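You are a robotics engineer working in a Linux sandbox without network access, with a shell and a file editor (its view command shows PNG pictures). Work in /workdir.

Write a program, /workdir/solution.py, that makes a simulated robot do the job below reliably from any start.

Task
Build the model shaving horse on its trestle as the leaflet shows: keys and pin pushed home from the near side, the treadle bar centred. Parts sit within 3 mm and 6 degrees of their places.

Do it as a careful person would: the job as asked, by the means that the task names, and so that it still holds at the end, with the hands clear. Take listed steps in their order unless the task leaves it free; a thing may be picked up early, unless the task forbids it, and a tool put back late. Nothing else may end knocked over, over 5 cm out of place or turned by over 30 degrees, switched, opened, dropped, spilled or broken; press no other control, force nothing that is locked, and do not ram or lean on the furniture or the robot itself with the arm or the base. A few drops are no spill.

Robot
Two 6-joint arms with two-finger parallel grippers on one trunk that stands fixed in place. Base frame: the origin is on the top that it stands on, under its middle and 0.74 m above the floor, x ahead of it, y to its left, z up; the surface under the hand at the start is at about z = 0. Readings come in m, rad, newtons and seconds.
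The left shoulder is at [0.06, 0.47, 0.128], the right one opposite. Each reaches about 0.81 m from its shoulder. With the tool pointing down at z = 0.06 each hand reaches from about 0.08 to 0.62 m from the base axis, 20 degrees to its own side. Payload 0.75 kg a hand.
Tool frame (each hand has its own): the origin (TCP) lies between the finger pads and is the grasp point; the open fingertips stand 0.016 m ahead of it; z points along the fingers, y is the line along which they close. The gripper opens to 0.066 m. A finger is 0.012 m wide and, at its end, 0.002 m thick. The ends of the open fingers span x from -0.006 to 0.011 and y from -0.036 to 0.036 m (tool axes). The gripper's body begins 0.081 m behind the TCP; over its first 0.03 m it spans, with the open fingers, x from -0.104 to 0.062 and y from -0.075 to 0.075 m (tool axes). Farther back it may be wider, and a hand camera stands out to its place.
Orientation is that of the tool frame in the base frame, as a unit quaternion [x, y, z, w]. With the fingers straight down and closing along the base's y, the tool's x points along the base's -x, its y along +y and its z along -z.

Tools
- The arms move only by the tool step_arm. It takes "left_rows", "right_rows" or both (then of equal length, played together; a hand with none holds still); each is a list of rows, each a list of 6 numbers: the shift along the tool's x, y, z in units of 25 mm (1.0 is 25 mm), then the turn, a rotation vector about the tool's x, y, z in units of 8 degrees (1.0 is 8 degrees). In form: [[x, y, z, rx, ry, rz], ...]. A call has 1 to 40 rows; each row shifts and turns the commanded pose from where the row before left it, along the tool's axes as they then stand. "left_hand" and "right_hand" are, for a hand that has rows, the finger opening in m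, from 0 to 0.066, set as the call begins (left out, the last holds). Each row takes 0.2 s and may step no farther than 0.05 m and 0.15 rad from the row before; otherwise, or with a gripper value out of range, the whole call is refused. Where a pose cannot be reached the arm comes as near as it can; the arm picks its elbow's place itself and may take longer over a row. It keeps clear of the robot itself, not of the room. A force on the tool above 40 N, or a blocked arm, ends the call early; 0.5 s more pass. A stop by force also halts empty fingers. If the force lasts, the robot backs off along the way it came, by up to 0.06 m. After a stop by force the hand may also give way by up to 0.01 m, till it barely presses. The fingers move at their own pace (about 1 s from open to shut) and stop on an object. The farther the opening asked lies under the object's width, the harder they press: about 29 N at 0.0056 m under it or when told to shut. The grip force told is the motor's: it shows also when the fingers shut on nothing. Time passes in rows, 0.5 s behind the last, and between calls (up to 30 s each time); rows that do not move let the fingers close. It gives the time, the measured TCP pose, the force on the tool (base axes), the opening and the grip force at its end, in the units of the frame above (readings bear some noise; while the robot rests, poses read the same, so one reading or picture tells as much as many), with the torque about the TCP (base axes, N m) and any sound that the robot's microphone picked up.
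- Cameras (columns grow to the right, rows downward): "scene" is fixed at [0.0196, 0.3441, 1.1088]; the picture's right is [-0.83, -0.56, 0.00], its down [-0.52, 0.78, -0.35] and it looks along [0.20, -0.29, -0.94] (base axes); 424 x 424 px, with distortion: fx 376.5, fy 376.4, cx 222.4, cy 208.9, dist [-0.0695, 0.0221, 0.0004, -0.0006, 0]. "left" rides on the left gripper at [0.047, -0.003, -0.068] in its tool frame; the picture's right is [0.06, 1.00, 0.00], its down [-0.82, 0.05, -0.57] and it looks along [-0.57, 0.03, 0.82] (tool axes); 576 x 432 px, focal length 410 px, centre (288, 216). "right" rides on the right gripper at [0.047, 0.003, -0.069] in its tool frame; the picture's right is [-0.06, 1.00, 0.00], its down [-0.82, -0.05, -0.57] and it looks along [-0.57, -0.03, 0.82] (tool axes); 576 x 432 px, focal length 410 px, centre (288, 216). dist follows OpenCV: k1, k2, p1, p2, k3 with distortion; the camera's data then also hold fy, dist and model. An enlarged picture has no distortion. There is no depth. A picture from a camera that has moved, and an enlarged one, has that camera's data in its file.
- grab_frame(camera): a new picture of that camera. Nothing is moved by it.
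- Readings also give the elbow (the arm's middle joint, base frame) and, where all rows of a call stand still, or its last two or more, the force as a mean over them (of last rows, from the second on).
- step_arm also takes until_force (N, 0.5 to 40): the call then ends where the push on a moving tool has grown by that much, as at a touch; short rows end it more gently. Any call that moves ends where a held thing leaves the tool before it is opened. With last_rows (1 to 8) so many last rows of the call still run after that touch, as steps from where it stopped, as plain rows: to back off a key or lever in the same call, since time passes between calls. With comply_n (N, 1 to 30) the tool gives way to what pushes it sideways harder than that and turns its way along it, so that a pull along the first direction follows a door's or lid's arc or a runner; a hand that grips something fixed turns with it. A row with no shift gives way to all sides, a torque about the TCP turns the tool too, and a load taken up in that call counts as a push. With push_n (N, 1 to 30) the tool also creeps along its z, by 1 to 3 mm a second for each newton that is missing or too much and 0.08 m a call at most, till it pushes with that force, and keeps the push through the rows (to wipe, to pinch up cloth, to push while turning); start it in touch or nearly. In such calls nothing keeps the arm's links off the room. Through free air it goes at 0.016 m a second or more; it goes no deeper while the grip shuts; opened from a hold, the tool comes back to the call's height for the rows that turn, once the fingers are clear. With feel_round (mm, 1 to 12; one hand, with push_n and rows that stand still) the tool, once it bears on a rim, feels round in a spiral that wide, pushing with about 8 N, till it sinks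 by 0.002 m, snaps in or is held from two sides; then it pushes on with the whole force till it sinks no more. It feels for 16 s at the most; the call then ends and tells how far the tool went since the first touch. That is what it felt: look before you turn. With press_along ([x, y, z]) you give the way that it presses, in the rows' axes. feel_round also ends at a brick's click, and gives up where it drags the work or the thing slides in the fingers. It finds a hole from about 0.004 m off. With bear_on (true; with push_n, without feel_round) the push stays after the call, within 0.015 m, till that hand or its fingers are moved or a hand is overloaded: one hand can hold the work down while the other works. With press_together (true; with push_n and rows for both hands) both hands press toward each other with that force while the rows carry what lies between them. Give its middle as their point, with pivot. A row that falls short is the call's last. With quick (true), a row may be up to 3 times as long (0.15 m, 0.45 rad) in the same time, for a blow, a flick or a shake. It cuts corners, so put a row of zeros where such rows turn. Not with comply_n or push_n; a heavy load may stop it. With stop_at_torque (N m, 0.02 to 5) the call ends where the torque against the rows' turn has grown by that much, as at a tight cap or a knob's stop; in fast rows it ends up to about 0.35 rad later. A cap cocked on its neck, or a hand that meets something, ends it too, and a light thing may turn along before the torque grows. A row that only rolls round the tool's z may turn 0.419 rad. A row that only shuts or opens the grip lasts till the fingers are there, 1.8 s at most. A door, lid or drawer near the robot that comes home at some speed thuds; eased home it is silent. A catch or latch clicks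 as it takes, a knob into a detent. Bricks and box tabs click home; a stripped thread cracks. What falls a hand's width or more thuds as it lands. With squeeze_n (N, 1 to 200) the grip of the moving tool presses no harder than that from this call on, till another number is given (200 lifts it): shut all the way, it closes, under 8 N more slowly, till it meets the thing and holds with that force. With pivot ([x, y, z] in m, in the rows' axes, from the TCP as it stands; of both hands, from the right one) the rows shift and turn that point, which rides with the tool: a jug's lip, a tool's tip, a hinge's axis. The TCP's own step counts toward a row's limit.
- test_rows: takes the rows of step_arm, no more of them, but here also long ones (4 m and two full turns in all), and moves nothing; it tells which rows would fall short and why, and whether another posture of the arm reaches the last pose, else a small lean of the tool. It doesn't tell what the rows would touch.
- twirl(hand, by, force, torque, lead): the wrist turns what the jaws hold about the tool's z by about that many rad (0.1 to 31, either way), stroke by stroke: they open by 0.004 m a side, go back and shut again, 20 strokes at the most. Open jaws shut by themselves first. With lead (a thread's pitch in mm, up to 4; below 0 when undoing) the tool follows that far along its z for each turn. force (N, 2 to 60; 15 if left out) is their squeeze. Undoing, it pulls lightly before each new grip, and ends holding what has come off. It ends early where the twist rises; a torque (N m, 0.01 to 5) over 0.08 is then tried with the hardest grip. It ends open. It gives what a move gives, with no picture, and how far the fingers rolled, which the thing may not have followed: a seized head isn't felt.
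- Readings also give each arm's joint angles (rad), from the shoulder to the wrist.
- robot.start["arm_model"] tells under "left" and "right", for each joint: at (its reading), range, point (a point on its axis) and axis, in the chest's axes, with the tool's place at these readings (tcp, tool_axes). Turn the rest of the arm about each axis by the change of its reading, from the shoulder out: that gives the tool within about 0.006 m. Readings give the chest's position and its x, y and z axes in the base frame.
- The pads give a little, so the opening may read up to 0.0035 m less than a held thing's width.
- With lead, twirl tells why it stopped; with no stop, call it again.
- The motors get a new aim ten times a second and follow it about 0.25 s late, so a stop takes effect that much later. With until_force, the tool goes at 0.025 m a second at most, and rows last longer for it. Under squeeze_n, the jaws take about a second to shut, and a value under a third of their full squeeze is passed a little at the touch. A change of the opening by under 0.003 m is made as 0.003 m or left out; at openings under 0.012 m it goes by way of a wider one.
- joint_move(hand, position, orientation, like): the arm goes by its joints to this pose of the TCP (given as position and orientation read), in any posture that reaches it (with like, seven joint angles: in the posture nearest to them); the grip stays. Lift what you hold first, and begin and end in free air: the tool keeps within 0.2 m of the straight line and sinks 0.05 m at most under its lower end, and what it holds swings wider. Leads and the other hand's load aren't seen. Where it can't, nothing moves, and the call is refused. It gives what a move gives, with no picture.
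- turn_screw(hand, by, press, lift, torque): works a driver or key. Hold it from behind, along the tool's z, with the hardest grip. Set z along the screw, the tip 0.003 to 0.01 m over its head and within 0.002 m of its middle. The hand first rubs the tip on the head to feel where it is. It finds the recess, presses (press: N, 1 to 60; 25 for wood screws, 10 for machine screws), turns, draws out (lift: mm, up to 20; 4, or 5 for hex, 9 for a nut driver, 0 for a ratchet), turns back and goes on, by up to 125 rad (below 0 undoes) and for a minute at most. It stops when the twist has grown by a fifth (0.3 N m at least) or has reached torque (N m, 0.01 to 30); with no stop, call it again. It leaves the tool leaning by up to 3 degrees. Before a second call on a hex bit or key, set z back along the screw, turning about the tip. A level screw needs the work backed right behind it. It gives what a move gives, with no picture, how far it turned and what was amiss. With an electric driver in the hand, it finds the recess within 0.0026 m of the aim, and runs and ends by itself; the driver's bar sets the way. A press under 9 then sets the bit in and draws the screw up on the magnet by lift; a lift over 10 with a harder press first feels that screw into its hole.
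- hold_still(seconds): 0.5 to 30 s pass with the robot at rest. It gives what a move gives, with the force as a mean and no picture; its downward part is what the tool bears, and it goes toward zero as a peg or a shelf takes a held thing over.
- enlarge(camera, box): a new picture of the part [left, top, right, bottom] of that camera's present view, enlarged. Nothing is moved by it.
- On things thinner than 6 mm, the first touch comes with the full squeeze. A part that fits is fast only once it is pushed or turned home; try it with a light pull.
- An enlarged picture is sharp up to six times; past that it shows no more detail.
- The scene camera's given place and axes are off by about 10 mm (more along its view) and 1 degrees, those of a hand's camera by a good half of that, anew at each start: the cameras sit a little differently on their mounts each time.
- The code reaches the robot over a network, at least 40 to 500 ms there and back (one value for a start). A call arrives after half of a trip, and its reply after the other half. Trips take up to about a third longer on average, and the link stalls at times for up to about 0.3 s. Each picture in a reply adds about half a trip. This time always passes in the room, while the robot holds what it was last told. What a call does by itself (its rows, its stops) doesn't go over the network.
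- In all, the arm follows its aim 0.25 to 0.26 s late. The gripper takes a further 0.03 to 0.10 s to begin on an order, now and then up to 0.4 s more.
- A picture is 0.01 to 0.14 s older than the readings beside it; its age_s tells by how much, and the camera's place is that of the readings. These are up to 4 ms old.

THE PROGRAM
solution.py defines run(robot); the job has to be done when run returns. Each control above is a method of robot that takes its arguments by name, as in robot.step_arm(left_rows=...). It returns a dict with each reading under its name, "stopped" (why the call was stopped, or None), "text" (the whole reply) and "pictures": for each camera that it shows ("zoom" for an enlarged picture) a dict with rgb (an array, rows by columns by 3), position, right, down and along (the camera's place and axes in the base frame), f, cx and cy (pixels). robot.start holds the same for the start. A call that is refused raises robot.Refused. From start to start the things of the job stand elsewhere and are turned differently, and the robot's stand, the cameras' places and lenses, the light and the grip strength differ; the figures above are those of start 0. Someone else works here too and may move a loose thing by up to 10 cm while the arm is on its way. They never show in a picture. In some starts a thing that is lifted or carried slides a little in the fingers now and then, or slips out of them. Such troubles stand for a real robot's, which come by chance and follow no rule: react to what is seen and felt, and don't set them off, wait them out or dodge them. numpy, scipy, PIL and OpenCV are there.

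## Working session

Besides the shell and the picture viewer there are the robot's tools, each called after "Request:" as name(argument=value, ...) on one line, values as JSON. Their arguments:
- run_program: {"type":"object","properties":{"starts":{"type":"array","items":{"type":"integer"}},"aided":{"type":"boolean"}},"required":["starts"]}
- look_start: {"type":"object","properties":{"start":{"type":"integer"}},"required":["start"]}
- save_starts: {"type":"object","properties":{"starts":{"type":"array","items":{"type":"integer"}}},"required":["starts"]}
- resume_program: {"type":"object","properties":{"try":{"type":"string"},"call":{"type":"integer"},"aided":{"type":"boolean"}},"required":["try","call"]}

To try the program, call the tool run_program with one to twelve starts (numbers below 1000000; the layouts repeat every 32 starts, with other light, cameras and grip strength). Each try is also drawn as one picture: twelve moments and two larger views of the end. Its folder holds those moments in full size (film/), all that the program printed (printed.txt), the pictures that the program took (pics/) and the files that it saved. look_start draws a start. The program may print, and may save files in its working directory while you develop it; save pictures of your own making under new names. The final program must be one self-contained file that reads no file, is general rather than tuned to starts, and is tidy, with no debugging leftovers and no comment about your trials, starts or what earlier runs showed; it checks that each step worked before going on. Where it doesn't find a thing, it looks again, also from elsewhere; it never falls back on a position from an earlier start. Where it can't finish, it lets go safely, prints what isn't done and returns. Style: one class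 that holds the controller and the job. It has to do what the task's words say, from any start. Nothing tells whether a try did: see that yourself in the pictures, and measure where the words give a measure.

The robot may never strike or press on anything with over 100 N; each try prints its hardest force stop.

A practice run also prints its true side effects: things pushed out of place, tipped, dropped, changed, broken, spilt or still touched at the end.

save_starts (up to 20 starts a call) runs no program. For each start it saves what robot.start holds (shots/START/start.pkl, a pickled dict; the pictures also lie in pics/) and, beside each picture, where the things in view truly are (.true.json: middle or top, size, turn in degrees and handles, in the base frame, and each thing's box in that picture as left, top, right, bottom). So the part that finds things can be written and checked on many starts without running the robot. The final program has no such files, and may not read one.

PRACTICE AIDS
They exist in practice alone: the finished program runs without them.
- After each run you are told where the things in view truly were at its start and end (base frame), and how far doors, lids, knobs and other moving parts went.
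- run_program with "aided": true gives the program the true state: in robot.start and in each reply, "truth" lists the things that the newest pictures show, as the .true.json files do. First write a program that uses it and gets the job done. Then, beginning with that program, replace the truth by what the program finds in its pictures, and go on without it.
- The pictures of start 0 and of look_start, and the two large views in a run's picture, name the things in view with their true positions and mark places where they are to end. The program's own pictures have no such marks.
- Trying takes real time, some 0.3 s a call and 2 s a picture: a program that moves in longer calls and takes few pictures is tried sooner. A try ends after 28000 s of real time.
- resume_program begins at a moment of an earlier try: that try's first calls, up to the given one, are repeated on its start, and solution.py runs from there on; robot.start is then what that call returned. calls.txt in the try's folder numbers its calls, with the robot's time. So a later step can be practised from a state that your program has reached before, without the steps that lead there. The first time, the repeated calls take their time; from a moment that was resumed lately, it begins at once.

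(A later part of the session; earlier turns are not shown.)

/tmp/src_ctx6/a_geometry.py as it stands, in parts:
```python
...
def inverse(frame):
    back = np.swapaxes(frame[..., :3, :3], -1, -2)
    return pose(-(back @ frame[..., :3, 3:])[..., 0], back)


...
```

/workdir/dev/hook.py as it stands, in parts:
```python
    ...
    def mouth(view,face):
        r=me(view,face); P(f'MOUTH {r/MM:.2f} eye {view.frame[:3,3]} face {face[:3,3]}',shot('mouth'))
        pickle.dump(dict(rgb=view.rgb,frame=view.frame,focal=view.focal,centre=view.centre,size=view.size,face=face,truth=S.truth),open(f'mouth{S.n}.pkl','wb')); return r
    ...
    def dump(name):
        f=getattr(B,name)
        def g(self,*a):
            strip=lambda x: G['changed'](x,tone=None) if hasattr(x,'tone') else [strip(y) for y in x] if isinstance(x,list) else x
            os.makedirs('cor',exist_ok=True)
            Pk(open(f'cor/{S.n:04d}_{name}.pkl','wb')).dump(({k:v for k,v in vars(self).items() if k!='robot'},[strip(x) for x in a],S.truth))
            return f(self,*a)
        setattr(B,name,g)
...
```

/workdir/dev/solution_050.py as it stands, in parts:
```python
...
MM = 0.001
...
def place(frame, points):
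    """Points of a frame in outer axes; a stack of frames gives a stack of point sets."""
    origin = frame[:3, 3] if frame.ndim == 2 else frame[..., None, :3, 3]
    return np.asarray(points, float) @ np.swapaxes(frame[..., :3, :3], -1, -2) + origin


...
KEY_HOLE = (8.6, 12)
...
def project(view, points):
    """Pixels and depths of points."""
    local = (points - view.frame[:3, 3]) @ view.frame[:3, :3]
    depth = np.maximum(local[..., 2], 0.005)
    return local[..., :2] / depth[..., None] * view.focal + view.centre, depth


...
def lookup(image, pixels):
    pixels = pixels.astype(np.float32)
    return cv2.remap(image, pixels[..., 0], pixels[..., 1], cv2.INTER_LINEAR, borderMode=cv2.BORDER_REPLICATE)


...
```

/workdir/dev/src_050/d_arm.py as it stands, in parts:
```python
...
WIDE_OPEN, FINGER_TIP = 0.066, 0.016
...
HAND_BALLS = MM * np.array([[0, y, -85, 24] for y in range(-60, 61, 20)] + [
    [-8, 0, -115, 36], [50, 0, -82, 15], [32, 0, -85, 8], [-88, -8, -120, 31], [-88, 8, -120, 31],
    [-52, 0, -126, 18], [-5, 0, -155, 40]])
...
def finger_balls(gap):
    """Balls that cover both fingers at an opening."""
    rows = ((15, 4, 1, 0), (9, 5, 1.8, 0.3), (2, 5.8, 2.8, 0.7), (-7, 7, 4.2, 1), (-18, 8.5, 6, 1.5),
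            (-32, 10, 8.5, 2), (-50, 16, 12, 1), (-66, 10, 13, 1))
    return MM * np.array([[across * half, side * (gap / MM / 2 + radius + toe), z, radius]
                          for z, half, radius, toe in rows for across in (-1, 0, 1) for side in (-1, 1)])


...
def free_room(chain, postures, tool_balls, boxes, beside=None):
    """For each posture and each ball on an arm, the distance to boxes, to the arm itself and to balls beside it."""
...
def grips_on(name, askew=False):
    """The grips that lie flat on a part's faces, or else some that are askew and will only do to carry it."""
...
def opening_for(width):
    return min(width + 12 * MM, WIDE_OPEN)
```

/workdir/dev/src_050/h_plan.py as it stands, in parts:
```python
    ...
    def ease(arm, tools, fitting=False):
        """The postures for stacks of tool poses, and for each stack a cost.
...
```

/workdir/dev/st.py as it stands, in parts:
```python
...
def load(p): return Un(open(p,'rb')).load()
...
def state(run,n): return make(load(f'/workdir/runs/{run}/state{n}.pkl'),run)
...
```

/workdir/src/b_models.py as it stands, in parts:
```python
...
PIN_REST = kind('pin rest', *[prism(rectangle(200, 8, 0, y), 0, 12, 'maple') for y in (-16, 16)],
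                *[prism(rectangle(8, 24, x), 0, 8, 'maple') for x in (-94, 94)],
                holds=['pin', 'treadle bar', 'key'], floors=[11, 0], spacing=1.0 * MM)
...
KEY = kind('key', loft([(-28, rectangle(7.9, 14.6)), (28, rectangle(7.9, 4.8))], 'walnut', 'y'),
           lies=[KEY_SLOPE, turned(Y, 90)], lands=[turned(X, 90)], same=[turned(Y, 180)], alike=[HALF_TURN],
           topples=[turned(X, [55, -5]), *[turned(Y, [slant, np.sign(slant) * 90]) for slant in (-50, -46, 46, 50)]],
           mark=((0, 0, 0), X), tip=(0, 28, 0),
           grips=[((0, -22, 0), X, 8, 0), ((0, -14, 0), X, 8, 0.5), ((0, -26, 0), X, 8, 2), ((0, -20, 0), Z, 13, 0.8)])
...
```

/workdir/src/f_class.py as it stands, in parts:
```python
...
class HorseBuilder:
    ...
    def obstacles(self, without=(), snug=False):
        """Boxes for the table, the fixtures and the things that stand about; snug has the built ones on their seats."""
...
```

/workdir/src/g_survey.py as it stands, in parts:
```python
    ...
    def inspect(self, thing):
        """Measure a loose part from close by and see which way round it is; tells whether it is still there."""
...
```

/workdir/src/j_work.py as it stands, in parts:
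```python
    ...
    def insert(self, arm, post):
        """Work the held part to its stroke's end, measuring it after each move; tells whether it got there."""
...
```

View /tmp/m.png

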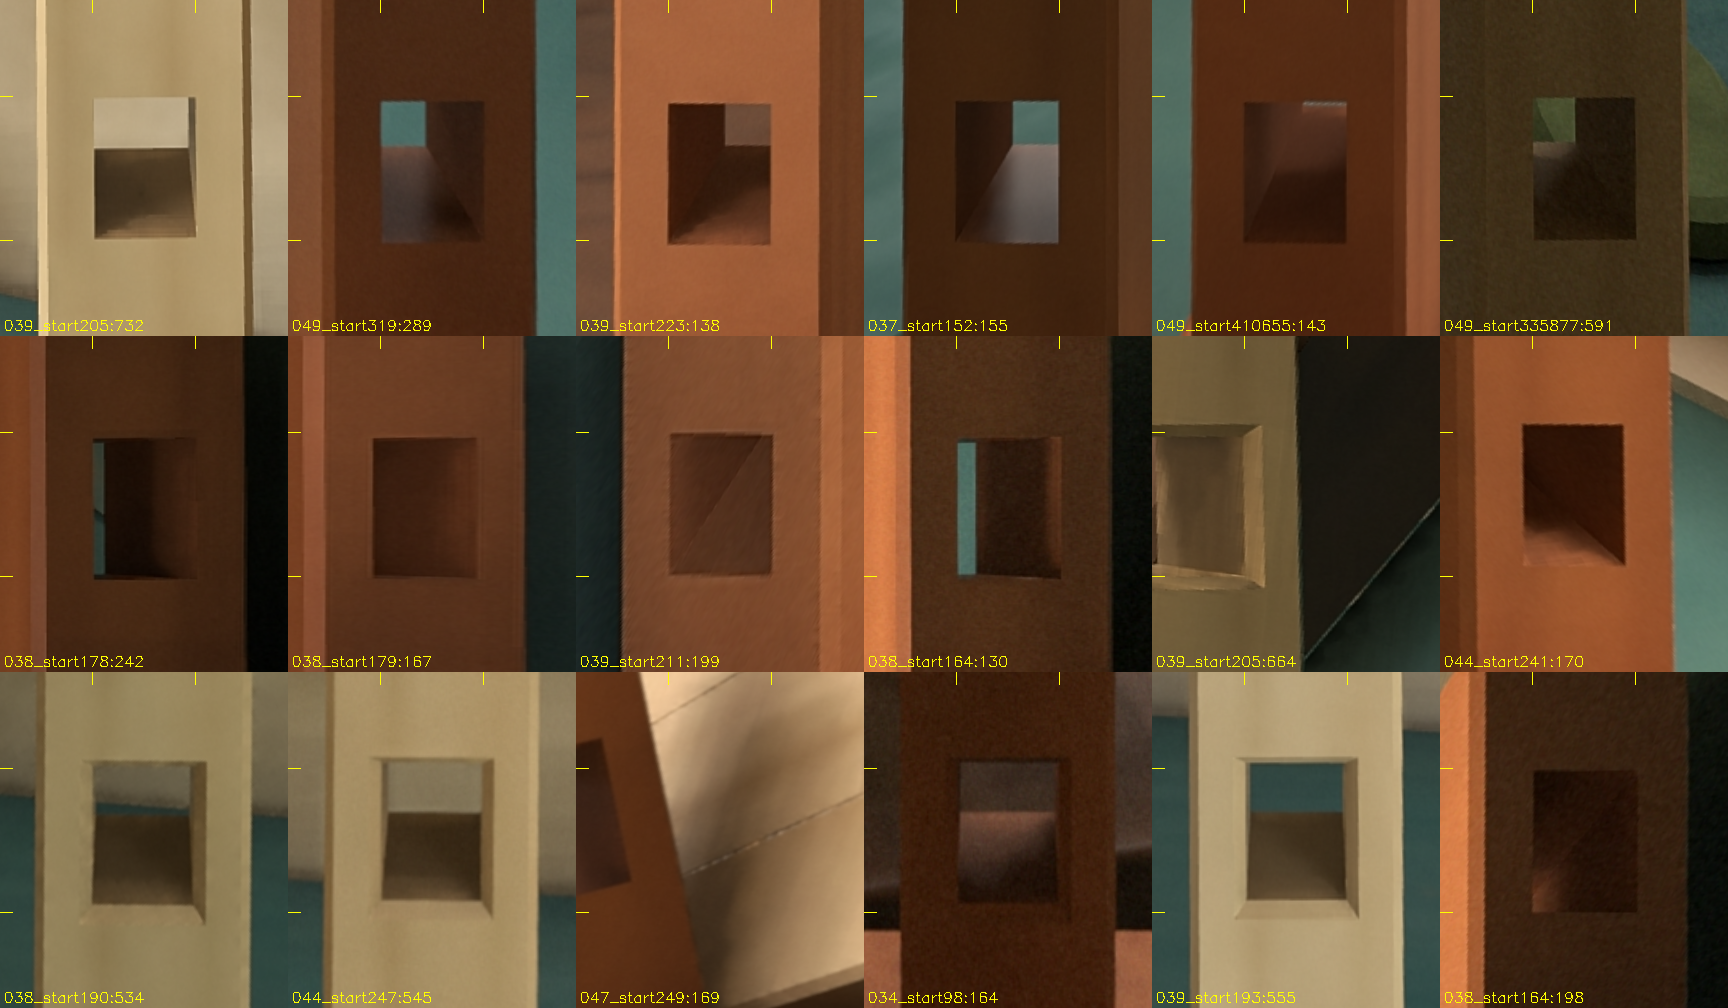

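```bash
cd /workdir && cat > dev/mouth2.py <<'E'
import sys,glob,pickle,re,os,numpy as np,cv2
G={}; exec(open('/workdir/dev/solution_050.py').read(),G); globals().update({k:G[k] for k in 'X Z MM KEY_HOLE lookup project place length'.split()})
plain='039_start205:732 049_start319:289 039_start223:138 037_start152:155 049_start410655:143 049_start335877:591 038_start178:242 038_start179:167 039_start211:199 038_start164:130 044_start241:170 038_start164:198'.split()
D=[]
for f in sorted(glob.glob('/workdir/runs/*/mouth*.pkl')):
    d=pickle.load(open(f,'rb')); n=f.split('/')[-2]+':'+re.findall(r'mouth(\d+)',f)[0]
    if n=='047_start249:169': continue
    v=G['Record'](frame=d['frame'],focal=d['focal'],centre=d['centre'],size=d['size'],tone=cv2.GaussianBlur(np.sqrt(d['rgb'].astype(np.float32) + 8), (0, 0), 0.7))
    old=G['mouth_excess'](v,d['face'])*1000; prof=[]
    for across, along, size in ((X, Z, KEY_HOLE[0]), (Z, X, KEY_HOLE[1])):
        steps = np.arange(-size / 2 - 2.6, size / 2 + 2.6, 0.1)
        points = (steps[:, None, None] * across + np.linspace(-3, 3, 40)[:, None] * along) * MM
        prof.append((steps,lookup(v.tone, project(v, place(d['face'], points))[0]).mean(1),size))
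    D.append((n,old>1.05 and n not in plain,prof,old))
pickle.dump(D,open('/tmp/mouths.pkl','wb'))
E
timeout 300 python3 dev/mouth2.py; cat > dev/mouth3.py <<'E'
import pickle,numpy as np
D=pickle.load(open('/tmp/mouths.pkl','rb'))
def m(prof,thr,clip):
    ex=0
    for steps,profile,size in prof:
        slope=np.linalg.norm(profile[4:]-profile[:-4],axis=1)
        edges=steps[3:-3][(slope[1:-1]>thr)&(slope[1:-1]>=np.maximum(slope[:-2],slope[2:]))]
        ex+=max(edges.max(initial=0)-edges.min(initial=0)-size,clip)
    return ex
for thr in(.15,.2,.25,.3,.35,.4,.5):
  for clip in(0,-.3):
    p=sorted((round(m(d[2],thr,clip),1),d[0]) for d in D if not d[1]); s=sorted((round(m(d[2],thr,clip),1),d[0]) for d in D if d[1])
    print(thr,clip,'plain top',[a for a,b in p[-8:]],'sunk low',[a for a,b in s[:8]], p[-2:] if thr in(.25,.3) else '', s[:2] if thr in(.25,.3) else '')
E
python3 dev/mouth3.py | sed 's/np.float64//g'
```

```text
0.15 0 plain top [(2.1), (2.1), (2.4), (3.3), (3.8), (4.1), (4.5), (4.6)] sunk low [0, (1.6), (1.6), (1.7), (1.9), (1.9), (1.9), (2.0)]  
0.15 -0.3 plain top [(1.9), (2.1), (2.4), (3.3), (3.8), (4.1), (4.5), (4.6)] sunk low [-0.6, (1.4), (1.6), (1.6), (1.6), (1.6), (1.6), (2.0)]  
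0.2 0 plain top [(0.7), (0.7), (0.8), (1.6), (1.7), (1.7), (1.7), (3.9)] sunk low [0, (0.5), (0.5), (0.6), (0.8), (0.9), (1.6), (1.6)]  
0.2 -0.3 plain top [(0.6), (0.7), (0.8), (1.3), (1.5), (1.5), (1.7), (3.9)] sunk low [-0.6, (0.2), (0.5), (0.6), (0.8), (0.9), (1.4), (1.6)]  
0.25 0 plain top [(0.2), (0.3), (0.3), (0.3), (0.5), (0.6), (0.7), (1.8)] sunk low [0, (0.5), (0.5), (0.6), (0.6), (0.8), (0.9), (1.0)] [((0.7), '039_start211:199'), ((1.8), '038_start164:198')] [(0, '039_start205:664'), ((0.5), '052_start376:598')]
0.25 -0.3 plain top [(0.1), (0.2), (0.3), (0.3), (0.4), (0.6), (0.7), (1.7)] sunk low [-0.6, (0.2), (0.5), (0.5), (0.6), (0.8), (0.9), (1.0)] [((0.7), '039_start211:199'), ((1.7), '038_start164:198')] [(-0.6, '039_start205:664'), ((0.2), '052_start376:598')]
0.3 0 plain top [(0.1), (0.1), (0.2), (0.2), (0.2), (0.3), (0.3), (0.5)] sunk low [0, (0.5), (0.5), (0.6), (0.6), (0.8), (0.9), (1.0)] [((0.3), '039_start211:161'), ((0.5), '038_start178:242')] [(0, '039_start205:664'), ((0.5), '052_start376:598')]
0.3 -0.3 plain top [(-0.1), (-0.1), (-0.0), (-0.0), (0.1), (0.1), (0.2), (0.3)] sunk low [-0.6, (0.2), (0.5), (0.5), (0.6), (0.8), (0.9), (1.0)] [((0.2), '038_start178:242'), ((0.3), '039_start211:161')] [(-0.6, '039_start205:664'), ((0.2), '052_start376:598')]
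0.35 0 plain top [(0.1), (0.1), (0.1), (0.1), (0.1), (0.1), (0.2), (0.2)] sunk low [0, 0, (0.5), (0.5), (0.6), (0.6), (0.7), (0.7)]  
0.35 -0.3 plain top [(-0.1), (-0.1), (-0.1), (-0.1), (-0.1), (-0.1), (-0.0), (0.1)] sunk low [-0.6, -0.6, (0.2), (0.5), (0.5), (0.6), (0.6), (0.7)]  
0.4 0 plain top [(0.1), (0.1), (0.1), (0.1), (0.1), (0.1), (0.2), (0.2)] sunk low [0, 0, (0.5), (0.5), (0.6), (0.6), (0.7), (0.7)]  
0.4 -0.3 plain top [(-0.1), (-0.1), (-0.1), (-0.1), (-0.1), (-0.1), (-0.0), (0.1)] sunk low [-0.6, -0.6, (0.2), (0.5), (0.5), (0.6), (0.6), (0.6)]  
0.5 0 plain top [(0.1), (0.1), (0.1), (0.1), (0.1), (0.1), (0.2), (0.2)] sunk low [0, 0, (0.5), (0.5), (0.6), (0.6), (0.7), (0.7)]  
0.5 -0.3 plain top [(-0.1), (-0.1), (-0.1), (-0.1), (-0.1), (-0.1), (-0.0), (0.1)] sunk low [-0.6, -0.6, (0.2), (0.5), (0.5), (0.6), (0.6), (0.6)]  
```

```bash
cd /workdir && cat >> dev/mouth3.py <<'E'
print('----')
for thr in(.31,.32,.33,.34,.35):
    print(thr,[(d[0],d[1],round(m(d[2],thr,0),1),round(d[3],1)) for d in D if (m(d[2],thr,0)>.25 and not d[1]) or (m(d[2],thr,0)<.65 and d[1])])
E
python3 dev/mouth3.py | sed 's/np.float64//g; s/np.True_/S/g; s/np.False_/P/g' | sed -n '/----/,$p'; sed -n 1,200p src/c_vision2.py | grep -n "def " ; grep -n "def grips_on" -B32 -A45 src/d_arm.py
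```

```text
----
0.31 [('038_start178:242', P, (0.5), (0.7)), ('039_start205:664', True, 0, (1.1)), ('039_start205:732', P, (0.3), (0.3)), ('039_start211:161', P, (0.3), (0.3)), ('044_start247:545', True, (0.6), (1.7)), ('052_start376:598', True, (0.5), (1.2)), ('052_start408:547', True, (0.6), (1.5)), ('052_start408:575', True, (0.5), (1.4))]
0.32 [('039_start205:664', True, 0, (1.1)), ('039_start205:732', P, (0.3), (0.3)), ('044_start247:545', True, (0.6), (1.7)), ('052_start376:598', True, (0.5), (1.2)), ('052_start408:547', True, (0.6), (1.5)), ('052_start408:575', True, (0.5), (1.4))]
0.33 [('039_start205:664', True, 0, (1.1)), ('044_start247:545', True, (0.6), (1.7)), ('052_start376:598', True, (0.5), (1.2)), ('052_start408:547', True, (0.6), (1.5)), ('052_start408:575', True, (0.5), (1.4))]
0.34 [('039_start205:664', True, 0, (1.1)), ('039_start217:169', True, 0, (3.8)), ('044_start247:545', True, (0.6), (1.7)), ('052_start376:598', True, (0.5), (1.2)), ('052_start408:547', True, (0.6), (1.5)), ('052_start408:575', True, (0.5), (1.4))]
0.35 [('039_start205:664', True, 0, (1.1)), ('039_start217:169', True, 0, (3.8)), ('044_start247:545', True, (0.6), (1.7)), ('052_start376:598', True, (0.5), (1.2)), ('052_start408:547', True, (0.6), (1.5)), ('052_start408:575', True, (0.5), (1.4))]
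12:def log_colours(view):
18:def table_colour(views):
24:def stuff_shares(view, table):
33:def scaled(view, scale, corner=(0, 0), size=None):
39:def sketch(view, model, frame):
50:def grown(mask, by):
54:def ground_points(view):
59:def evidence(view, model, solids, limits):
74:def patches_of(view, signs, kind):
83:def match_outline(view, signs, model, frames, slack):
112:def turned_about_middle(model, frame, angles):
117:def best_outline(view, signs, model, frame, slack):
126:def agreement(views_and_signs, model, frame):
139:def breed(gain, tries, spreads, random):
147:def cover_colour(views, signs, model, random):
153:    def gain(place_and_yaw):
163:def resting_freedom(model, frame, shift, yaw, height=0.0, tilt=0.0):
167:def lens_freedom(view, shift, angle):
186-
187-def grip_set(tools, widths, costs):
188-    """Ways to hold a part: the tool's poses in its frame, the fingers' gaps on it, and how poor each hold is."""
189-    return Record(tools=np.array(tools), widths=np.array(widths), costs=np.array(costs))
190-
191-
192-def some_grips(grips, which):
193-    return grip_set(grips.tools[which], grips.widths[which], grips.costs[which])
194-
195-
196-def over_table(tools):
197-    """Whether hands at some poses come from above and stay clear of the table."""
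198-    balls = np.r_[HAND_BALLS[[0, 6, 8, 10]], finger_balls(0.02)[:6]]
199-    lowest = (tools[..., 2, :3] @ balls[:, :3].T - balls[:, 3]).min(-1) + tools[..., 2, 3]
200-    return (tools[..., 2, 2] < -0.3) & (lowest > -1 * MM)
201-
202-
203-def short_list(grips, frames):
204-    """Of the grips that suit a part in some poses on the table, the cheapest of all and of each width and bearing."""
205-    costs = np.where(over_table(frames[:, None] @ grips.tools).any(0), grips.costs, np.inf)
206-    order = np.argsort(costs)[:np.isfinite(costs).sum()]
207-    bearings = np.c_[grips.widths / MM, grips.tools[:, :3, 1], 5 * grips.tools[:, :3, 2]][order].round().astype(int)
208-    return some_grips(grips, np.union1d(order[:50], order[np.unique(bearings, axis=0, return_index=True)[1]]))
209-
210-
211-def pinched(kind, tools, spans, depth):
212-    """Whether both pads, so far apart, still bear on a part at some depth behind their ends."""
213-    toes = place(tools, [[0, 0, FINGER_TIP - depth]]) + tools[:, None, :3, 1] * spans[:, None, None] * [[-0.49], [0.49]]
214-    return np.all(box_distances([box(*ends) for ends in kind.model.bounds], toes) < 0, 1)
215-
216-
217-@functools.cache
218:def grips_on(name, askew=False):
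219-    """The grips that lie flat on a part's faces, or else some that are askew and will only do to carry it."""
220-    kind = next(each for each in KIT if each.name == name)
221-    boxes, random, grips = [box(*ends) for ends in kind.model.bounds], np.random.default_rng(2), []
222-    for (point, axis, width, cost), side in itertools.product(kind.grips, (1, -1)):
223-        angles, backs = np.reshape(np.meshgrid(np.arange(0, 360, 7.5) * DEG, np.array([0, 7, 10.5, 13]) * MM), (2, -1))
224-        angles, backs = (np.tile(values, 60 if askew else 1) for values in (angles, backs))
225-        spreads = [[[15 * DEG]], [[0.2 * kind.model.radius]]]
226-        skews, slides = askew * random.normal(0, spreads, (2, len(angles), 3)) * (1 - axis)
227-        along = spin(axis, angles) @ np.roll(axis, 1)
228-        across = np.broadcast_to(side * axis, along.shape)
229-        axes = Rotation.from_rotvec(skews).as_matrix() @ np.stack([np.cross(across, along), across, along], -1)
230-        tools = pose(np.multiply(point, MM) + slides - axes[..., 2] * backs[:, None], axes)
231-        slant = length(skews, axis=1)
232-        widths = np.round((width + 10 * np.sin(slant)) / np.cos(slant)) * MM
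233-        keep = pinched(kind, tools, width * MM / np.cos(slant), 3 * MM)
234-        keep &= (widths < WIDE_OPEN - 4 * MM) & (slant < 35 * DEG)
235-        for each in np.unique(widths[keep]):
236-            balls, chosen = np.r_[HAND_BALLS + [0, 0, 0, 8 * MM], finger_balls(each + 2 * MM)], keep & (widths == each)
237-            keep[chosen] = np.all(box_distances(boxes, place(tools[chosen], balls[:, :3])) > balls[:, 3], 1)
238-        costs = cost + 0.7 * (backs / 0.013) ** 3 + 4 * slant + 20 * length(slides, axis=1)
239-        grips.append((tools[keep], widths[keep], costs[keep]))
240-    return grip_set(*map(np.concatenate, zip(*grips)))
241-
242-
243-def toppled(spots):
244-    """By how much a part falls over between the two poses of each spot."""
245-    return length(spots[..., 0, 2, :3] - spots[..., 1, 2, :3], axis=-1)
246-
247-
248-def opening_for(width):
249-    return min(width + 12 * MM, WIDE_OPEN)
```

```bash
cd /workdir && ./ov 052_start376 2 154 157; W=220 ./lg 037_start152 0 3000 'plan key|drag' | head -30; W=220 ./lg 051_start344 900 3000 'plan key|drag|find ' | head -50
```

```text
1002 find key:loose@[23.2 -32.1 1.6] 
1012 find key:loose@[23.1 -32. 1.6] 
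1022 find key:loose@[23.1 -32.1 1.6] 
1032 find False key:loose 
1082 find False key:loose 
1129 find False key:loose (6s)
1177 find False key:loose 
1223 find False key:loose 
1272 find False key:loose 
1319 find False key:loose 
1367 find False key:loose 
1417 find False key:loose 
1466 find False key:loose 
1513 find False key:loose 
1561 find False key:loose 
1609 find key:loose@[23.7 -34.3 4.] 
1646 find False key:loose 
1694 find False key:loose 
1741 find key:loose@[23.6 -33.8 3.8] 
1779 find False key:loose 
1828 find False key:loose 
1874 find False key:loose 
1921 find False key:loose 
1969 find False key:loose 
2016 find False key:loose 
2064 find key:loose@[23.8 -33.8 3.9] 
```

View /tmp/m.png

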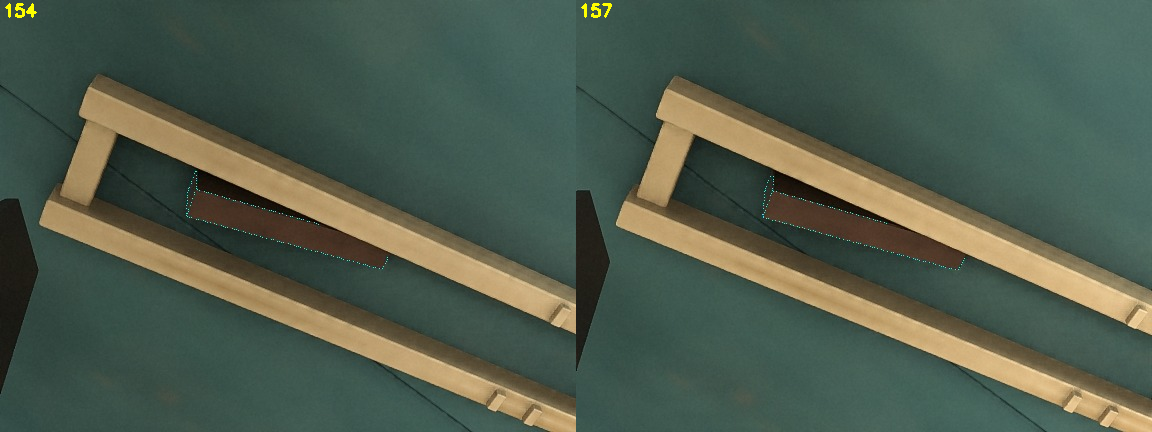

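```bash
cd /workdir && grep -n "^KEY = " -A6 runs/037_start152/solution.py; head -c 600 runs/037_start152/log.txt; echo; W=220 ./lg 037_start152 0 3000 'key|squeeze' | tail -50; for r in 038 039 040 042 044 046 047; do f=$(ls -d runs/${r}_* | head -1); echo $f $(grep -c "Y, 56" $f/solution.py); done; cat dev/pl.py dev/st.py
```

```text
328:KEY = kind('key', loft([(-28, rectangle(7.9, 14.6)), (28, rectangle(7.9, 4.8))], 'walnut', 'y'),
329-           lies=[KEY_SLOPE, turned(Y, 90)], same=[turned(Y, 180)], alike=[HALF_TURN],
330-           mark=((0, 0, 0), X), tip=(0, 28, 0),
331-           grips=[((0, -22, 0), X, 8, 0), ((0, -14, 0), X, 8, 0.5), ((0, -20, 0), Z, 13, 0.8), ((0, 0, 0), Y, 56, 5)])
332-PIN = kind('pin', prism(circle(14), -36.5, -19.5, 'brass', (1.6, 0), 'y'),
333-           loft([(-19.5, circle(7.9)), (30.2, circle(7.9)), (36.5, circle(3.4))], 'brass', 'y'),
334-           same=ROLLS, alike=[HALF_TURN], tip=(0, 36, 0), grips=[((0, -30, 0), X, 14, 0), ((0, -8, 0), X, 8, 0.5)])
[0 0s] > explore
[85 98s]  - learn_arms True [29.5  5.1] -92.4 (28s)
[85 100s]  - find_walls  [65.1 64.7] 
[86 132s]  - find True bridge:loose@[54.  36.6  0.2] (22s)
[86 145s]  - find True slotted block:loose@[34.4 39.8 -0. ] (13s)
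[86 155s]  - find True pin rest:loose@[ 22.9 -28.    0.2] (10s)
[86 168s]  - find True lever:loose@[34.4 33.8  0.9] (13s)
[86 184s]  - find True seat:loose@[  9.  -24.9   0. ] (17s)
[86 203s]  - find True head:loose@[ 36.3 -33.1   0.1] (19s)
[86 213s]  - find True pad:loose@[15.7 10.1 -0. ] (10s)
[86 247s]  - find True riser:loose@[49.2  9.   0. ] (33s)
[86 266s]  -
417 > inspect key:loose@[14.8 -4.3 0.5]
420 plan key:loose@[14.9 -4.3 0.5] L cost 3.6 at [0. -27. 12.] z [-0.3 -0.1 -1.] w 8 side 1 end 0 
420 > pick L key:loose@[14.9 -4.3 0.5]
434 squeeze gap 7.6 
490 check key:started@[29.8 14.6 16.2] depth 1.7 
491 === checkpoint 491 key
491 > pinch key:started@[29.8 14.6 16.2]
507 check key:built@[30. 14.6 16.1] depth -0.0 
527 squeeze gap 13.2 
611 squeeze gap 13.4 
672 squeeze gap 13.7 
713 squeeze gap 7.6 
784 squeeze gap 7.8 
830 squeeze gap 7.6 
896 squeeze gap 46.8 
941 === checkpoint 941 key
941 > inspect key:loose@[23.1 -32.1 1.6]
949 plan key:loose@[23. -32.2 1.6] R cost 10.7 at [0. -23.7 12.9] z [-0. 0. -1.] w 8 relay 
949 > pick R key:loose@[23. -32.2 1.6]
964 squeeze gap 7.8 
977 === checkpoint 977 key
977 > inspect key:loose@[17.4 -2.5 0.5]
981 plan key:loose@[17.4 -2.5 0.5] L cost 8.6 at [0. -17.4 12.6] z [-0.1 -0.1 -1.] w 8 side 1 end 0 
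981 > pick L key:loose@[17.4 -2.5 0.5]
995 squeeze gap 7.0 
1048 check key:started@[29.8 8.6 19.5] depth 1.8 
1049 === checkpoint 1049 key
1049 > pinch key:started@[29.8 8.6 19.5]
1067 check key:built@[29.9 8.7 19.4] depth 0.1 
1085 squeeze gap 57.1 
1140 squeeze gap 53.2 
1173 squeeze gap 53.2 
1215 > examine key:started@[30.3 20.6 16.1]
1221 check key:started@[29.7 20.6 16.2] depth 6.9 (7s)
1221 > examine key:started@[29.9 14.5 16.1]
1224 check key:started@[29.9 14.5 16.2] depth 2.1 
1232 > examine key:started@[29.8 8.5 19.3]
1237 check key:built@[29.8 8.6 19.4] depth 0.4 
1243 === checkpoint 1243 key
1243 > pinch key:started@[29.7 20.6 16.2]
1259 check key:built@[30.3 20.6 16.1] depth -0.2 
1260 === checkpoint 1260 key
1260 > pinch key:started@[29.9 14.5 16.2]
1274 check key:built@[30.1 14.6 16.1] depth 0.1 
1274 > examine key:started@[30.3 20.6 16.1]
1277 check key:built@[30.4 20.6 16.1] depth -0.7 
1277 > examine key:started@[30.1 14.5 16.1]
1280 check key:built@[30.1 14.6 16.1] depth 0.0 
1288 > examine key:started@[29.8 8.5 19.4]
1293 check key:built@[29.7 8.5 19.4] depth 0.8 
runs/038_start164 1
runs/039_start193 1
runs/040_start217 1
runs/042_start229 1
runs/044_start241 1
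runs/046_start410655 1
runs/047_start249 0
"""Offline planner check on the true layouts: pl.py n..."""
from st import *
import json,time
NAMES={'trestle':TRESTLE,'leaflet':LEAFLET,'bridge':BRIDGE,'block':BLOCK,'rest':PIN_REST,'lever':LEVER,'board':SEAT,'head':HEAD,'pad':PAD,'riser':RISER,'bar':BAR,'pin':PIN,'key':KEY}
def truth_solids(T):
    out=[]
    for t in T:
        k=NAMES.get(t['name'].split()[-1])
        if k is None or (k is LEAFLET and t['centre'][1]<-0.5): continue
        R=spin(Z,t['yaw']*DEG)
        if k is KEY: R=R@KEY_SLOPE[:3,:3]
        if k is RISER and t['tilt']>20: R=R@spin(Y,np.pi/2)
        out.append((k,pose(np.array(t['centre'])-R@k.model.middle,R),t))
    return out
def known(n):
    start=pickle.load(open(f'/workdir/shots/{n}/start.pkl','rb')); th={}
    for c in ('scene','left','right'):
        for t in json.load(open(f'/workdir/shots/{n}/pics/000_{c}.true.json'))['things']: th[t['name']+str(t['centre'])]=t
    e=HorseBuilder(Record(start=start)); e.unexplored=[]; S=truth_solids(th.values()); e.walls=np.array([0.72,0.62])
    for t in e.things:
        c=[s for s in S if s[0] is t.kind]
        if c: t.frame=c[0][1]; S=[s for s in S if s is not c[0]]
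    T={t.kind.name:t for t in e.things}
    if T['lever'].frame is None: T['lever'].frame=T['slotted block'].frame@at(60,0,8)
    if T['leaflet'].frame is not None: e.walls[0]=T['leaflet'].frame[0,3]+0.11
    e.walls[0]=max(e.walls[0],max(t.frame[0,3] for t in e.standing())+0.06)
    return e
def walk(e,upto=99,say=lambda *a:None):
    for k,st in enumerate(LEAFLET_STEPS[:upto],1):
        ths=sorted([t for t in e.things if t.kind is st.kind and t.state=='loose'],key=lambda t:t.frame is None); th=ths[0]
        th=say(k,st,ths) or th
        th.frame=e.parts[st.on].frame@st.seat; th.state='built'; e.parts[k]=th; th.stroke=Record(step=st,home=0,side=1)
if __name__=='__main__':
  for n in map(int,sys.argv[1:]):
    e=known(n); o=[]; t0=time.time()
    def say(k,st,ths):
        ths=[t for t in ths if t.frame is not None]
        if not ths: return
        fin=e.first_strokes(ths[0],st); ps=[e.plan(t,fin) for t in ths]; i=np.argmin([p.cost for p in ps]); p,th=ps[i],ths[i]
        s=f"{k}{st.kind.name[:3]}:{p.arm.name[0]}{p.cost:.0f}"+('R' if p.stroke is None else '')
        g=min(x.costs.min() for x in fin)
        if g>7: s=f'**GOAL{g:.0f}'+s
        if p.stroke is not None and p.stroke.end>0 and st.kind is KEY: s="**pause"+s
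        elif p.stroke is not None and p.stroke.end>0:
            th.stroke,th.depth=p.stroke,p.stroke.end; s+=f'[{p.stroke.side}'
            while th.depth>0:
                th.frame=e.on_way(th.stroke,th.depth); q=e.plan_onward(th,st); s+=f' {q.arm.name[0]}{q.stroke.end*1000:.0f}/{q.cost:.0f}'; th.depth=q.stroke.end
                if not np.isfinite(q.cost): s='**'+s; break
            s+=']'
        if not np.isfinite(p.cost): s='**'+s
        if p.cost>11 or '**' in s: o.append(s)
        return th
    walk(e,say=say)
    print(n,' '.join(o),f'{time.time()-t0:.0f}s',flush=True)
"""Offline helpers: load the current code and a saved state."""
import sys,glob,pickle,os
os.environ['OMP_NUM_THREADS']='1'
import numpy as np
G={}
exec(''.join(open(f).read() for f in sorted(glob.glob(os.environ.get('SRC','/workdir/src')+'/*.py'))),G)
globals().update({k:v for k,v in G.items() if not k.startswith('__')})
cv2.setNumThreads(1)
np.set_printoptions(precision=2,suppress=True,linewidth=180)
kinds={k.name:k for k in KIT}
class Un(pickle.Unpickler):
    def persistent_load(s,n): return kinds[n]
def load(p): return Un(open(p,'rb')).load()
def make(d,run):
    e=HorseBuilder.__new__(HorseBuilder); vars(e).update(d); e.robot=Record(start=startof(run))
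    for a in e.arms: a.troubles=getattr(a,'troubles',[])
    for t in e.things: t.not_at=getattr(t,'not_at',[])
    for t,st in zip(e.parts[1:],LEAFLET_STEPS):
        if t is not None and getattr(t,'stroke',None): t.stroke.step=st
    return e
_s={}
def startof(run):
    if run not in _s: _s[run]=pickle.load(open(f'/workdir/runs/{run}/start.pkl','rb'))
    return _s[run]
def state(run,n): return make(load(f'/workdir/runs/{run}/state{n}.pkl'),run)
def toned(v):
    v.creep=np.eye(4)
    if v.tone is None: v.tone=cv2.GaussianBlur(np.sqrt(v.rgb.astype(np.float32)+8),(0,0),0.7)
    return v
def upgrade(e,args):
    """Old corpus records -> present fields."""
    for a in e.arms: a.doubt=getattr(a,'doubt',1.0 if np.allclose(a.fix,np.eye(4)) else TRACKED)
    def up(v):
        for a in v.arms: a.doubt=getattr(a,'doubt',1.0 if np.allclose(a.fix,np.eye(4)) else TRACKED)
        return e.placed(toned(v))
    return up
```

```bash
cd /workdir && grep -n "    def settle" -A26 src/f_class.py; grep -n "    def obstacles" -A22 src/f_class.py; grep -n "    def fixtures" -A10 src/f_class.py; grep -n "    def squeeze" -A16 src/f_class.py;  grep -n "    def glide" -A24 src/f_class.py; grep -n "^def finger_balls" -A16 src/*.py; grep -n "^def joints_for" -A6 src/*.py
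```

```text
136:    def settle(self, arm, tool, way, within=1.2 * MM, tries=4):
137-        """Come to a pose in free air along a way, and again if the joints' friction leaves too much over."""
138-        for _ in range(tries):
139-            if not self.approach(arm, tool, way):
140-                return False
141-            if gap_between(self.tool(arm), tool)[0] < within:
142-                break
143-        return True
144-
145-    def wiggle(self, arm, tool, way, radius):
146-        """Press toward a pose while circling about it, so that a part finds its way past a rim."""
147-        shares = np.linspace(0, 1, 25)
148-        ring = spin(way, 6 * np.pi * shares) @ unit(np.cross(way, X + Y + Z))
149-        postures = self.posture(arm, shifted(tool, ring * radius * np.sin(np.pi * shares)[:, None]))
150-        return np.abs(postures - arm.joints).max() < 0.5 and self.follow(arm, postures)
151-
152-    def clear_off(self, arm, point):
153-        """Bring a tool from a tight place to a freer point by the least turn of the joints, even at full stretch."""
154-        boxes, beside = self.obstacles(), self.balls(self.other(arm))
155-        for _ in range(3):
156-            lack = point - self.tool(arm)[:3, 3]
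157-            turns = np.outer([0, 1], np.linalg.pinv(tool_rates(arm.chain, arm.joints)[:3]) @ lack)
158-            now, then = free_room(arm.chain, arm.joints + turns, self.tool_balls(arm), boxes, beside).min(1)
159-            worthwhile = length(lack) > 6 * MM and then > min(now, 5 * MM)
160-            if not (worthwhile and self.follow(arm, line_of(*(arm.aim + turns), 0.02))):
161-                break
162-
204:    def obstacles(self, without=(), snug=False):
205-        """Boxes for the table, the fixtures and the things that stand about; snug has the built ones on their seats."""
206-        boxes = [box((-2, -2, -1), (2, 2, -1.5 * MM)), *self.fixtures(), *self.unexplored]
207-        for thing in self.standing(without):
208-            seated = snug and thing.state == 'built' and thing is not self.trestle
209-            frame = self.homes(thing.stroke.step)[thing.stroke.home] if seated else thing.frame
210-            boxes += [box(*ends, frame) for ends in thing.kind.model.bounds]
211-        return boxes
212-
213-    @staticmethod
214-    def tool_balls(arm):
215-        """Balls that cover a hand and what it holds, in the tool's frame."""
216-        balls = [HAND_BALLS, finger_balls(arm.gap)]
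217-        if arm.load:
218-            balls.append(np.c_[place(arm.grip, arm.load.kind.balls[:, :3]), arm.load.kind.balls[:, 3]])
219-        return np.concatenate(balls)
220-
221-    def balls(self, arm, joints=None):
222-        return arm_balls(arm.chain, arm.joints if joints is None else joints, self.tool_balls(arm))
223-
224-    def travel(self, arm, goal, opening=None):
225-        """Take an arm to a posture through free air; tells whether it got there."""
226-        boxes, balls, beside = self.obstacles(), self.tool_balls(arm), self.balls(self.other(arm))
193:    def fixtures(self):
194-        """Boxes for what stands fast on the table: the walls, the camera's mast, a carton and the arms' bases."""
195-        front, left = self.walls
196-        boxes = [box((front, -2, 0), (2, 2, 2)), box((-2, left, 0), (2, 2, 2)),
197-                 box((-0.02, -0.02, 0), (0.02, 0.02, 1)), box((-0.05, -0.05, 0), (0.05, 0.05, 0.07)),
198-                 box((0.35, -2, 0), (2, -0.62, 0.3)), box((-1, -2, 0), (2, -0.6, 0.06))]
199-        for base in (arm.drawn.base for arm in self.arms):
200-            boxes += [box((-0.11, -0.11, -1), (0.11, 0.11, -0.046), base, 0.012, True),
201-                      box(-0.1 * Z, -0.013 * Z, base, 0.065), box((-0.2, -0.06, -0.128), (0, 0.06, -0.045), base)]
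202-        return boxes
203-
171:    def squeeze(self, arm):
172-        """Shut the fingers, gently till they touch and then firmly; tells whether nothing stopped them."""
173-        self.relax(arm)
174-        free = self.follow(arm, [], 0.0, 8, squeeze_n=7)
175-        return self.follow(arm, [], 0.0 if free else None, 2, squeeze_n=200) and free
176-
177-    def renew_command(self, arm):
178-        """Command an arm to where it is, so that its command, which drifts with each row, is known again."""
179-        arm.aim, command = arm.joints, self.command_for(arm, arm.joints, True)
180-        try:
181-            reply = self.robot.joint_move(hand=arm.name, position=command[:3, 3].tolist(), like=arm.reading,
182-                                          orientation=Rotation.from_matrix(command[:3, :3]).as_quat().tolist())
183-        except self.robot.Refused:
184-            return
185-        arm.command = command
186-        self.take_readings(reply, bool(reply['stopped']))
187-
109:    def glide(self, arm, tool, pace=0.008):
110-        """Move a tool straight to a pose, by what it lacks of it; tells whether nothing stopped it."""
111-        start = self.tool(arm)
112-        twist = twist_between(start, tool)
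113-        count = int(max(length(twist[:3]) / pace, length(twist[3:]) / 0.04)) + 1
114-        tools = np.array([nudged(start, twist * (k + 1) / count) for k in range(count)])
115-        changes = self.posture(arm, tools) - arm.joints
116-        if not np.abs(changes).max() < 1.5:
117-            return False
118-        changes[:, (np.abs(changes).max(0) < 0.0015) & (changes[-1] * arm.way < 0)] = 0
119-        return self.follow(arm, arm.joints + np.clip(arm.aim - arm.joints, -0.004, 0.004) + changes)
120-
121-    def approach(self, arm, tool, way, free=True):
122-        """Back off a little and come to a pose along a way, so that the joints' friction acts the same each time."""
123-        goal = self.posture(arm, tool)
124-        run = goal - self.posture(arm, shifted(tool, -5 * MM * way))
125-        if not np.abs(np.r_[run, goal - arm.joints]).max() < 0.5 or np.any(goal > WAIST_STOP + 0.01):
126-            return False
127-        run = np.sign(np.where(np.abs(run) > 0.001, run, arm.way)) * np.maximum(np.abs(run), RUN_UP)
128-        for postures in (line_of(arm.joints, goal - run, 0.02), goal - run * np.linspace(0.75, 0, 4)[:, None]):
129-            start = arm.joints
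130-            if not self.follow(arm, postures):
131-                return False
132-            if free:
133-                self.learn_lag(arm, start)
src/d_arm.py:90:def finger_balls(gap):
src/d_arm.py-91-    """Balls that cover both fingers at an opening."""
src/d_arm.py-92-    rows = ((15, 4, 1, 0), (9, 5, 1.8, 0.3), (2, 5.8, 2.8, 0.7), (-7, 7, 4.2, 1), (-18, 8.5, 6, 1.5),
src/d_arm.py-93-            (-32, 10, 8.5, 2), (-50, 16, 12, 1), (-66, 10, 13, 1))
src/d_arm.py-94-    return MM * np.array([[across * half, side * (gap / MM / 2 + radius + toe), z, radius]
src/d_arm.py-95-                          for z, half, radius, toe in rows for across in (-1, 0, 1) for side in (-1, 1)])
src/d_arm.py-96-
src/d_arm.py-97-
src/d_arm.py-98-def arm_balls(chain, joints, tool_balls):
src/d_arm.py-99-    """Centres and radii of the balls on an arm: the upper arm's first, the tool's last."""
src/d_arm.py-100-    frames = link_frames(chain, joints)
src/d_arm.py-101-    sets = [(frames[1], UPPER_BALLS), (frames[2], FORE_BALLS), (frames[5], tool_balls)]
src/d_arm.py-102-    return (np.concatenate([place(frame, balls[:, :3]) for frame, balls in sets], -2),
src/d_arm.py-103-            np.concatenate([balls[:, 3] for _, balls in sets]))
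src/d_arm.py-104-
src/d_arm.py-105-
src/d_arm.py-106-def box(low, high, frame=np.eye(4), skin=0.0, drum=False):
src/d_arm.py:56:def joints_for(chain, tool):
src/d_arm.py-57-    """The joint angles, elbow up and wrist bent down, for tool poses; NaN where they are too far."""
src/d_arm.py-58-    tool = inverse(chain.base) @ tool @ inverse(chain.flange)
src/d_arm.py-59-    wrist = tool[..., :3, 3] - tool[..., :3, 2] * HAND_LENGTH
src/d_arm.py-60-    span, upper = length(wrist, axis=-1), length(UPPER_ARM)
src/d_arm.py-61-    span = np.where((span > 0.05) & (span < upper + FOREARM), span, np.nan)
src/d_arm.py-62-    crank = np.arctan2(UPPER_ARM[0], UPPER_ARM[2])
```

```bash
cd /workdir && cp -r src dev/src_052 && cat dev/ed.py && python3 - <<'E'
import sys; sys.path.insert(0,'dev')
from ed import *
import inspect; print(inspect.signature(sub))
E
cd dev && cat > /tmp/t1.py <<'E'
import sys; sys.path.insert(0,'/workdir/dev')
from st import *
for run,n in(('052_start376',1002),('052_start408',970)):
    e=state(run,n); key=[t for t in e.things if t.kind is KEY and t.state in('loose','lost')][0]; key.state='loose'
    rest=[t for t in e.things if t.kind is PIN_REST][0]
    print(rest.frame[:3,3]*1000, place(inverse(rest.frame)@key.frame,np.array([[0,-28,7.3],[0,28,2.4]])*MM)*1000)
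    for askew in(False,True):
        g=grips_on('key',askew); arm=e.arms[1]
        tools=key.frame@g.tools; ok=tools[:,2,2]<-0.3; post,c=e.ease(arm,tools[None]); ok&=np.isfinite(c)
        rooms=np.array([free_room(arm.chain,post[0][k][None],np.r_[HAND_BALLS,finger_balls(opening_for(g.widths[k]))],e.obstacles([key])).min() if ok[k] else -1 for k in range(len(tools))])
        for k in np.argsort(-rooms)[:5]: print(askew,rooms[k]*1000,g.tools[k][:3,3]*1000,tools[k][:3,2],place(tools[k],FINGER_TIP*Z)[2]*1000,g.costs[k],g.widths[k])
E
timeout 500 python3 /tmp/t1.py
```

```text
import os
def _p(path): return '/workdir/'+path if '/' in path or '.' in path else f'/workdir/src/{path}.py'
def sub(path,old,new):
    path=_p(path); s=open(path).read(); assert s.count(old)==1,(path,old[:50],s.count(old)); open(path,'w').write(s.replace(old,new))
def between(path,a,b,new):
    path=_p(path); s=open(path).read(); i=s.index(a); j=s.index(b,i) if b else len(s); open(path,'w').write(s[:i]+new+s[j:])
(path, old, new)
[ 228.81 -280.18    2.38] [[67.11 -3.69 11.99]
 [11.77 -8.13  3.16]]
False -4.630746938672127 [ 0.   -4.81  9.19] [ 0.25 -0.72 -0.64] 4.51784097355834 1.2000000000000004 0.008
False -4.642707461826125 [ 0.   -6.09 10.31] [ 0.22 -0.64 -0.74] 4.235123370137135 1.2000000000000004 0.008
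False -4.64270746182618 [ 0.   -6.09 10.31] [ 0.22 -0.64 -0.74] 4.235123370137135 1.2000000000000004 0.008
False -4.68544838541743 [ 0.   -7.5  11.26] [ 0.19 -0.54 -0.82] 3.9903464474021315 1.2000000000000004 0.008
False -4.685448385417597 [ 0.   -7.5  11.26] [ 0.19 -0.54 -0.82] 3.9903464474021315 1.2000000000000004 0.008
True -1.420644367678276 [  0.04 -15.17  15.82] [ 0.22 -0.64 -0.74] 10.500015815890459 3.1023145029788033 0.016
True -1.5727911766799947 [ -0.46 -19.01  15.5 ] [-0.14  0.51 -0.85] 8.76663003813092 3.3703951365182294 0.017
True -1.7098773807500272 [  3.02 -19.86  18.  ] [-0.14 -0.3  -0.94] 9.770460662538644 4.08156990034032 0.012
True -1.779582393568791 [-4.69 -6.26 13.7 ] [ 0.42 -0.11 -0.9 ] 5.037790640135497 3.0849992925415206 0.014
True -1.8608360287134953 [  1.69 -26.56  19.46] [-0.14  0.   -0.99] 11.062830879843343 3.4271420856387333 0.01
[ 228.96 -280.23    2.8 ] [[66.96 -3.74 12.19]
 [11.72 -8.17  2.77]]
False -4.604551922433531 [ 0.   -4.81  9.19] [ 0.27 -0.72 -0.65] 4.340166539560394 1.2000000000000004 0.008
False -4.6424120008380925 [ 0.   -6.09 10.31] [ 0.24 -0.63 -0.74] 4.057935465029071 1.2000000000000004 0.008
False -4.642412000838148 [ 0.   -6.09 10.31] [ 0.24 -0.63 -0.74] 4.057935465029071 1.2000000000000004 0.008
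False -4.6823274323987425 [ 0.   -7.5  11.26] [ 0.2  -0.53 -0.82] 3.8136987920752707 1.2000000000000004 0.008
False -4.6823274323987985 [ 0.   -7.5  11.26] [ 0.2  -0.53 -0.82] 3.8136987920752707 1.2000000000000004 0.008
True -1.3929449903843378 [  0.04 -15.17  15.82] [ 0.23 -0.63 -0.74] 10.307582765982927 3.1023145029788033 0.016
True -1.553586738587604 [ -0.46 -19.01  15.5 ] [-0.13  0.52 -0.85] 8.60214694121343 3.3703951365182294 0.017
True -1.8377317258255206 [-4.69 -6.26 13.7 ] [ 0.43 -0.1  -0.9 ] 4.890444558292312 3.0849992925415206 0.014
True -1.841217455411143 [  3.02 -19.86  18.  ] [-0.13 -0.29 -0.95] 9.57093094786655 4.08156990034032 0.012
True -1.850036495224412 [-0.41 -4.97 16.42] [ 0.26 -0.61 -0.74] 9.973664213006382 3.313784765510362 0.015
```

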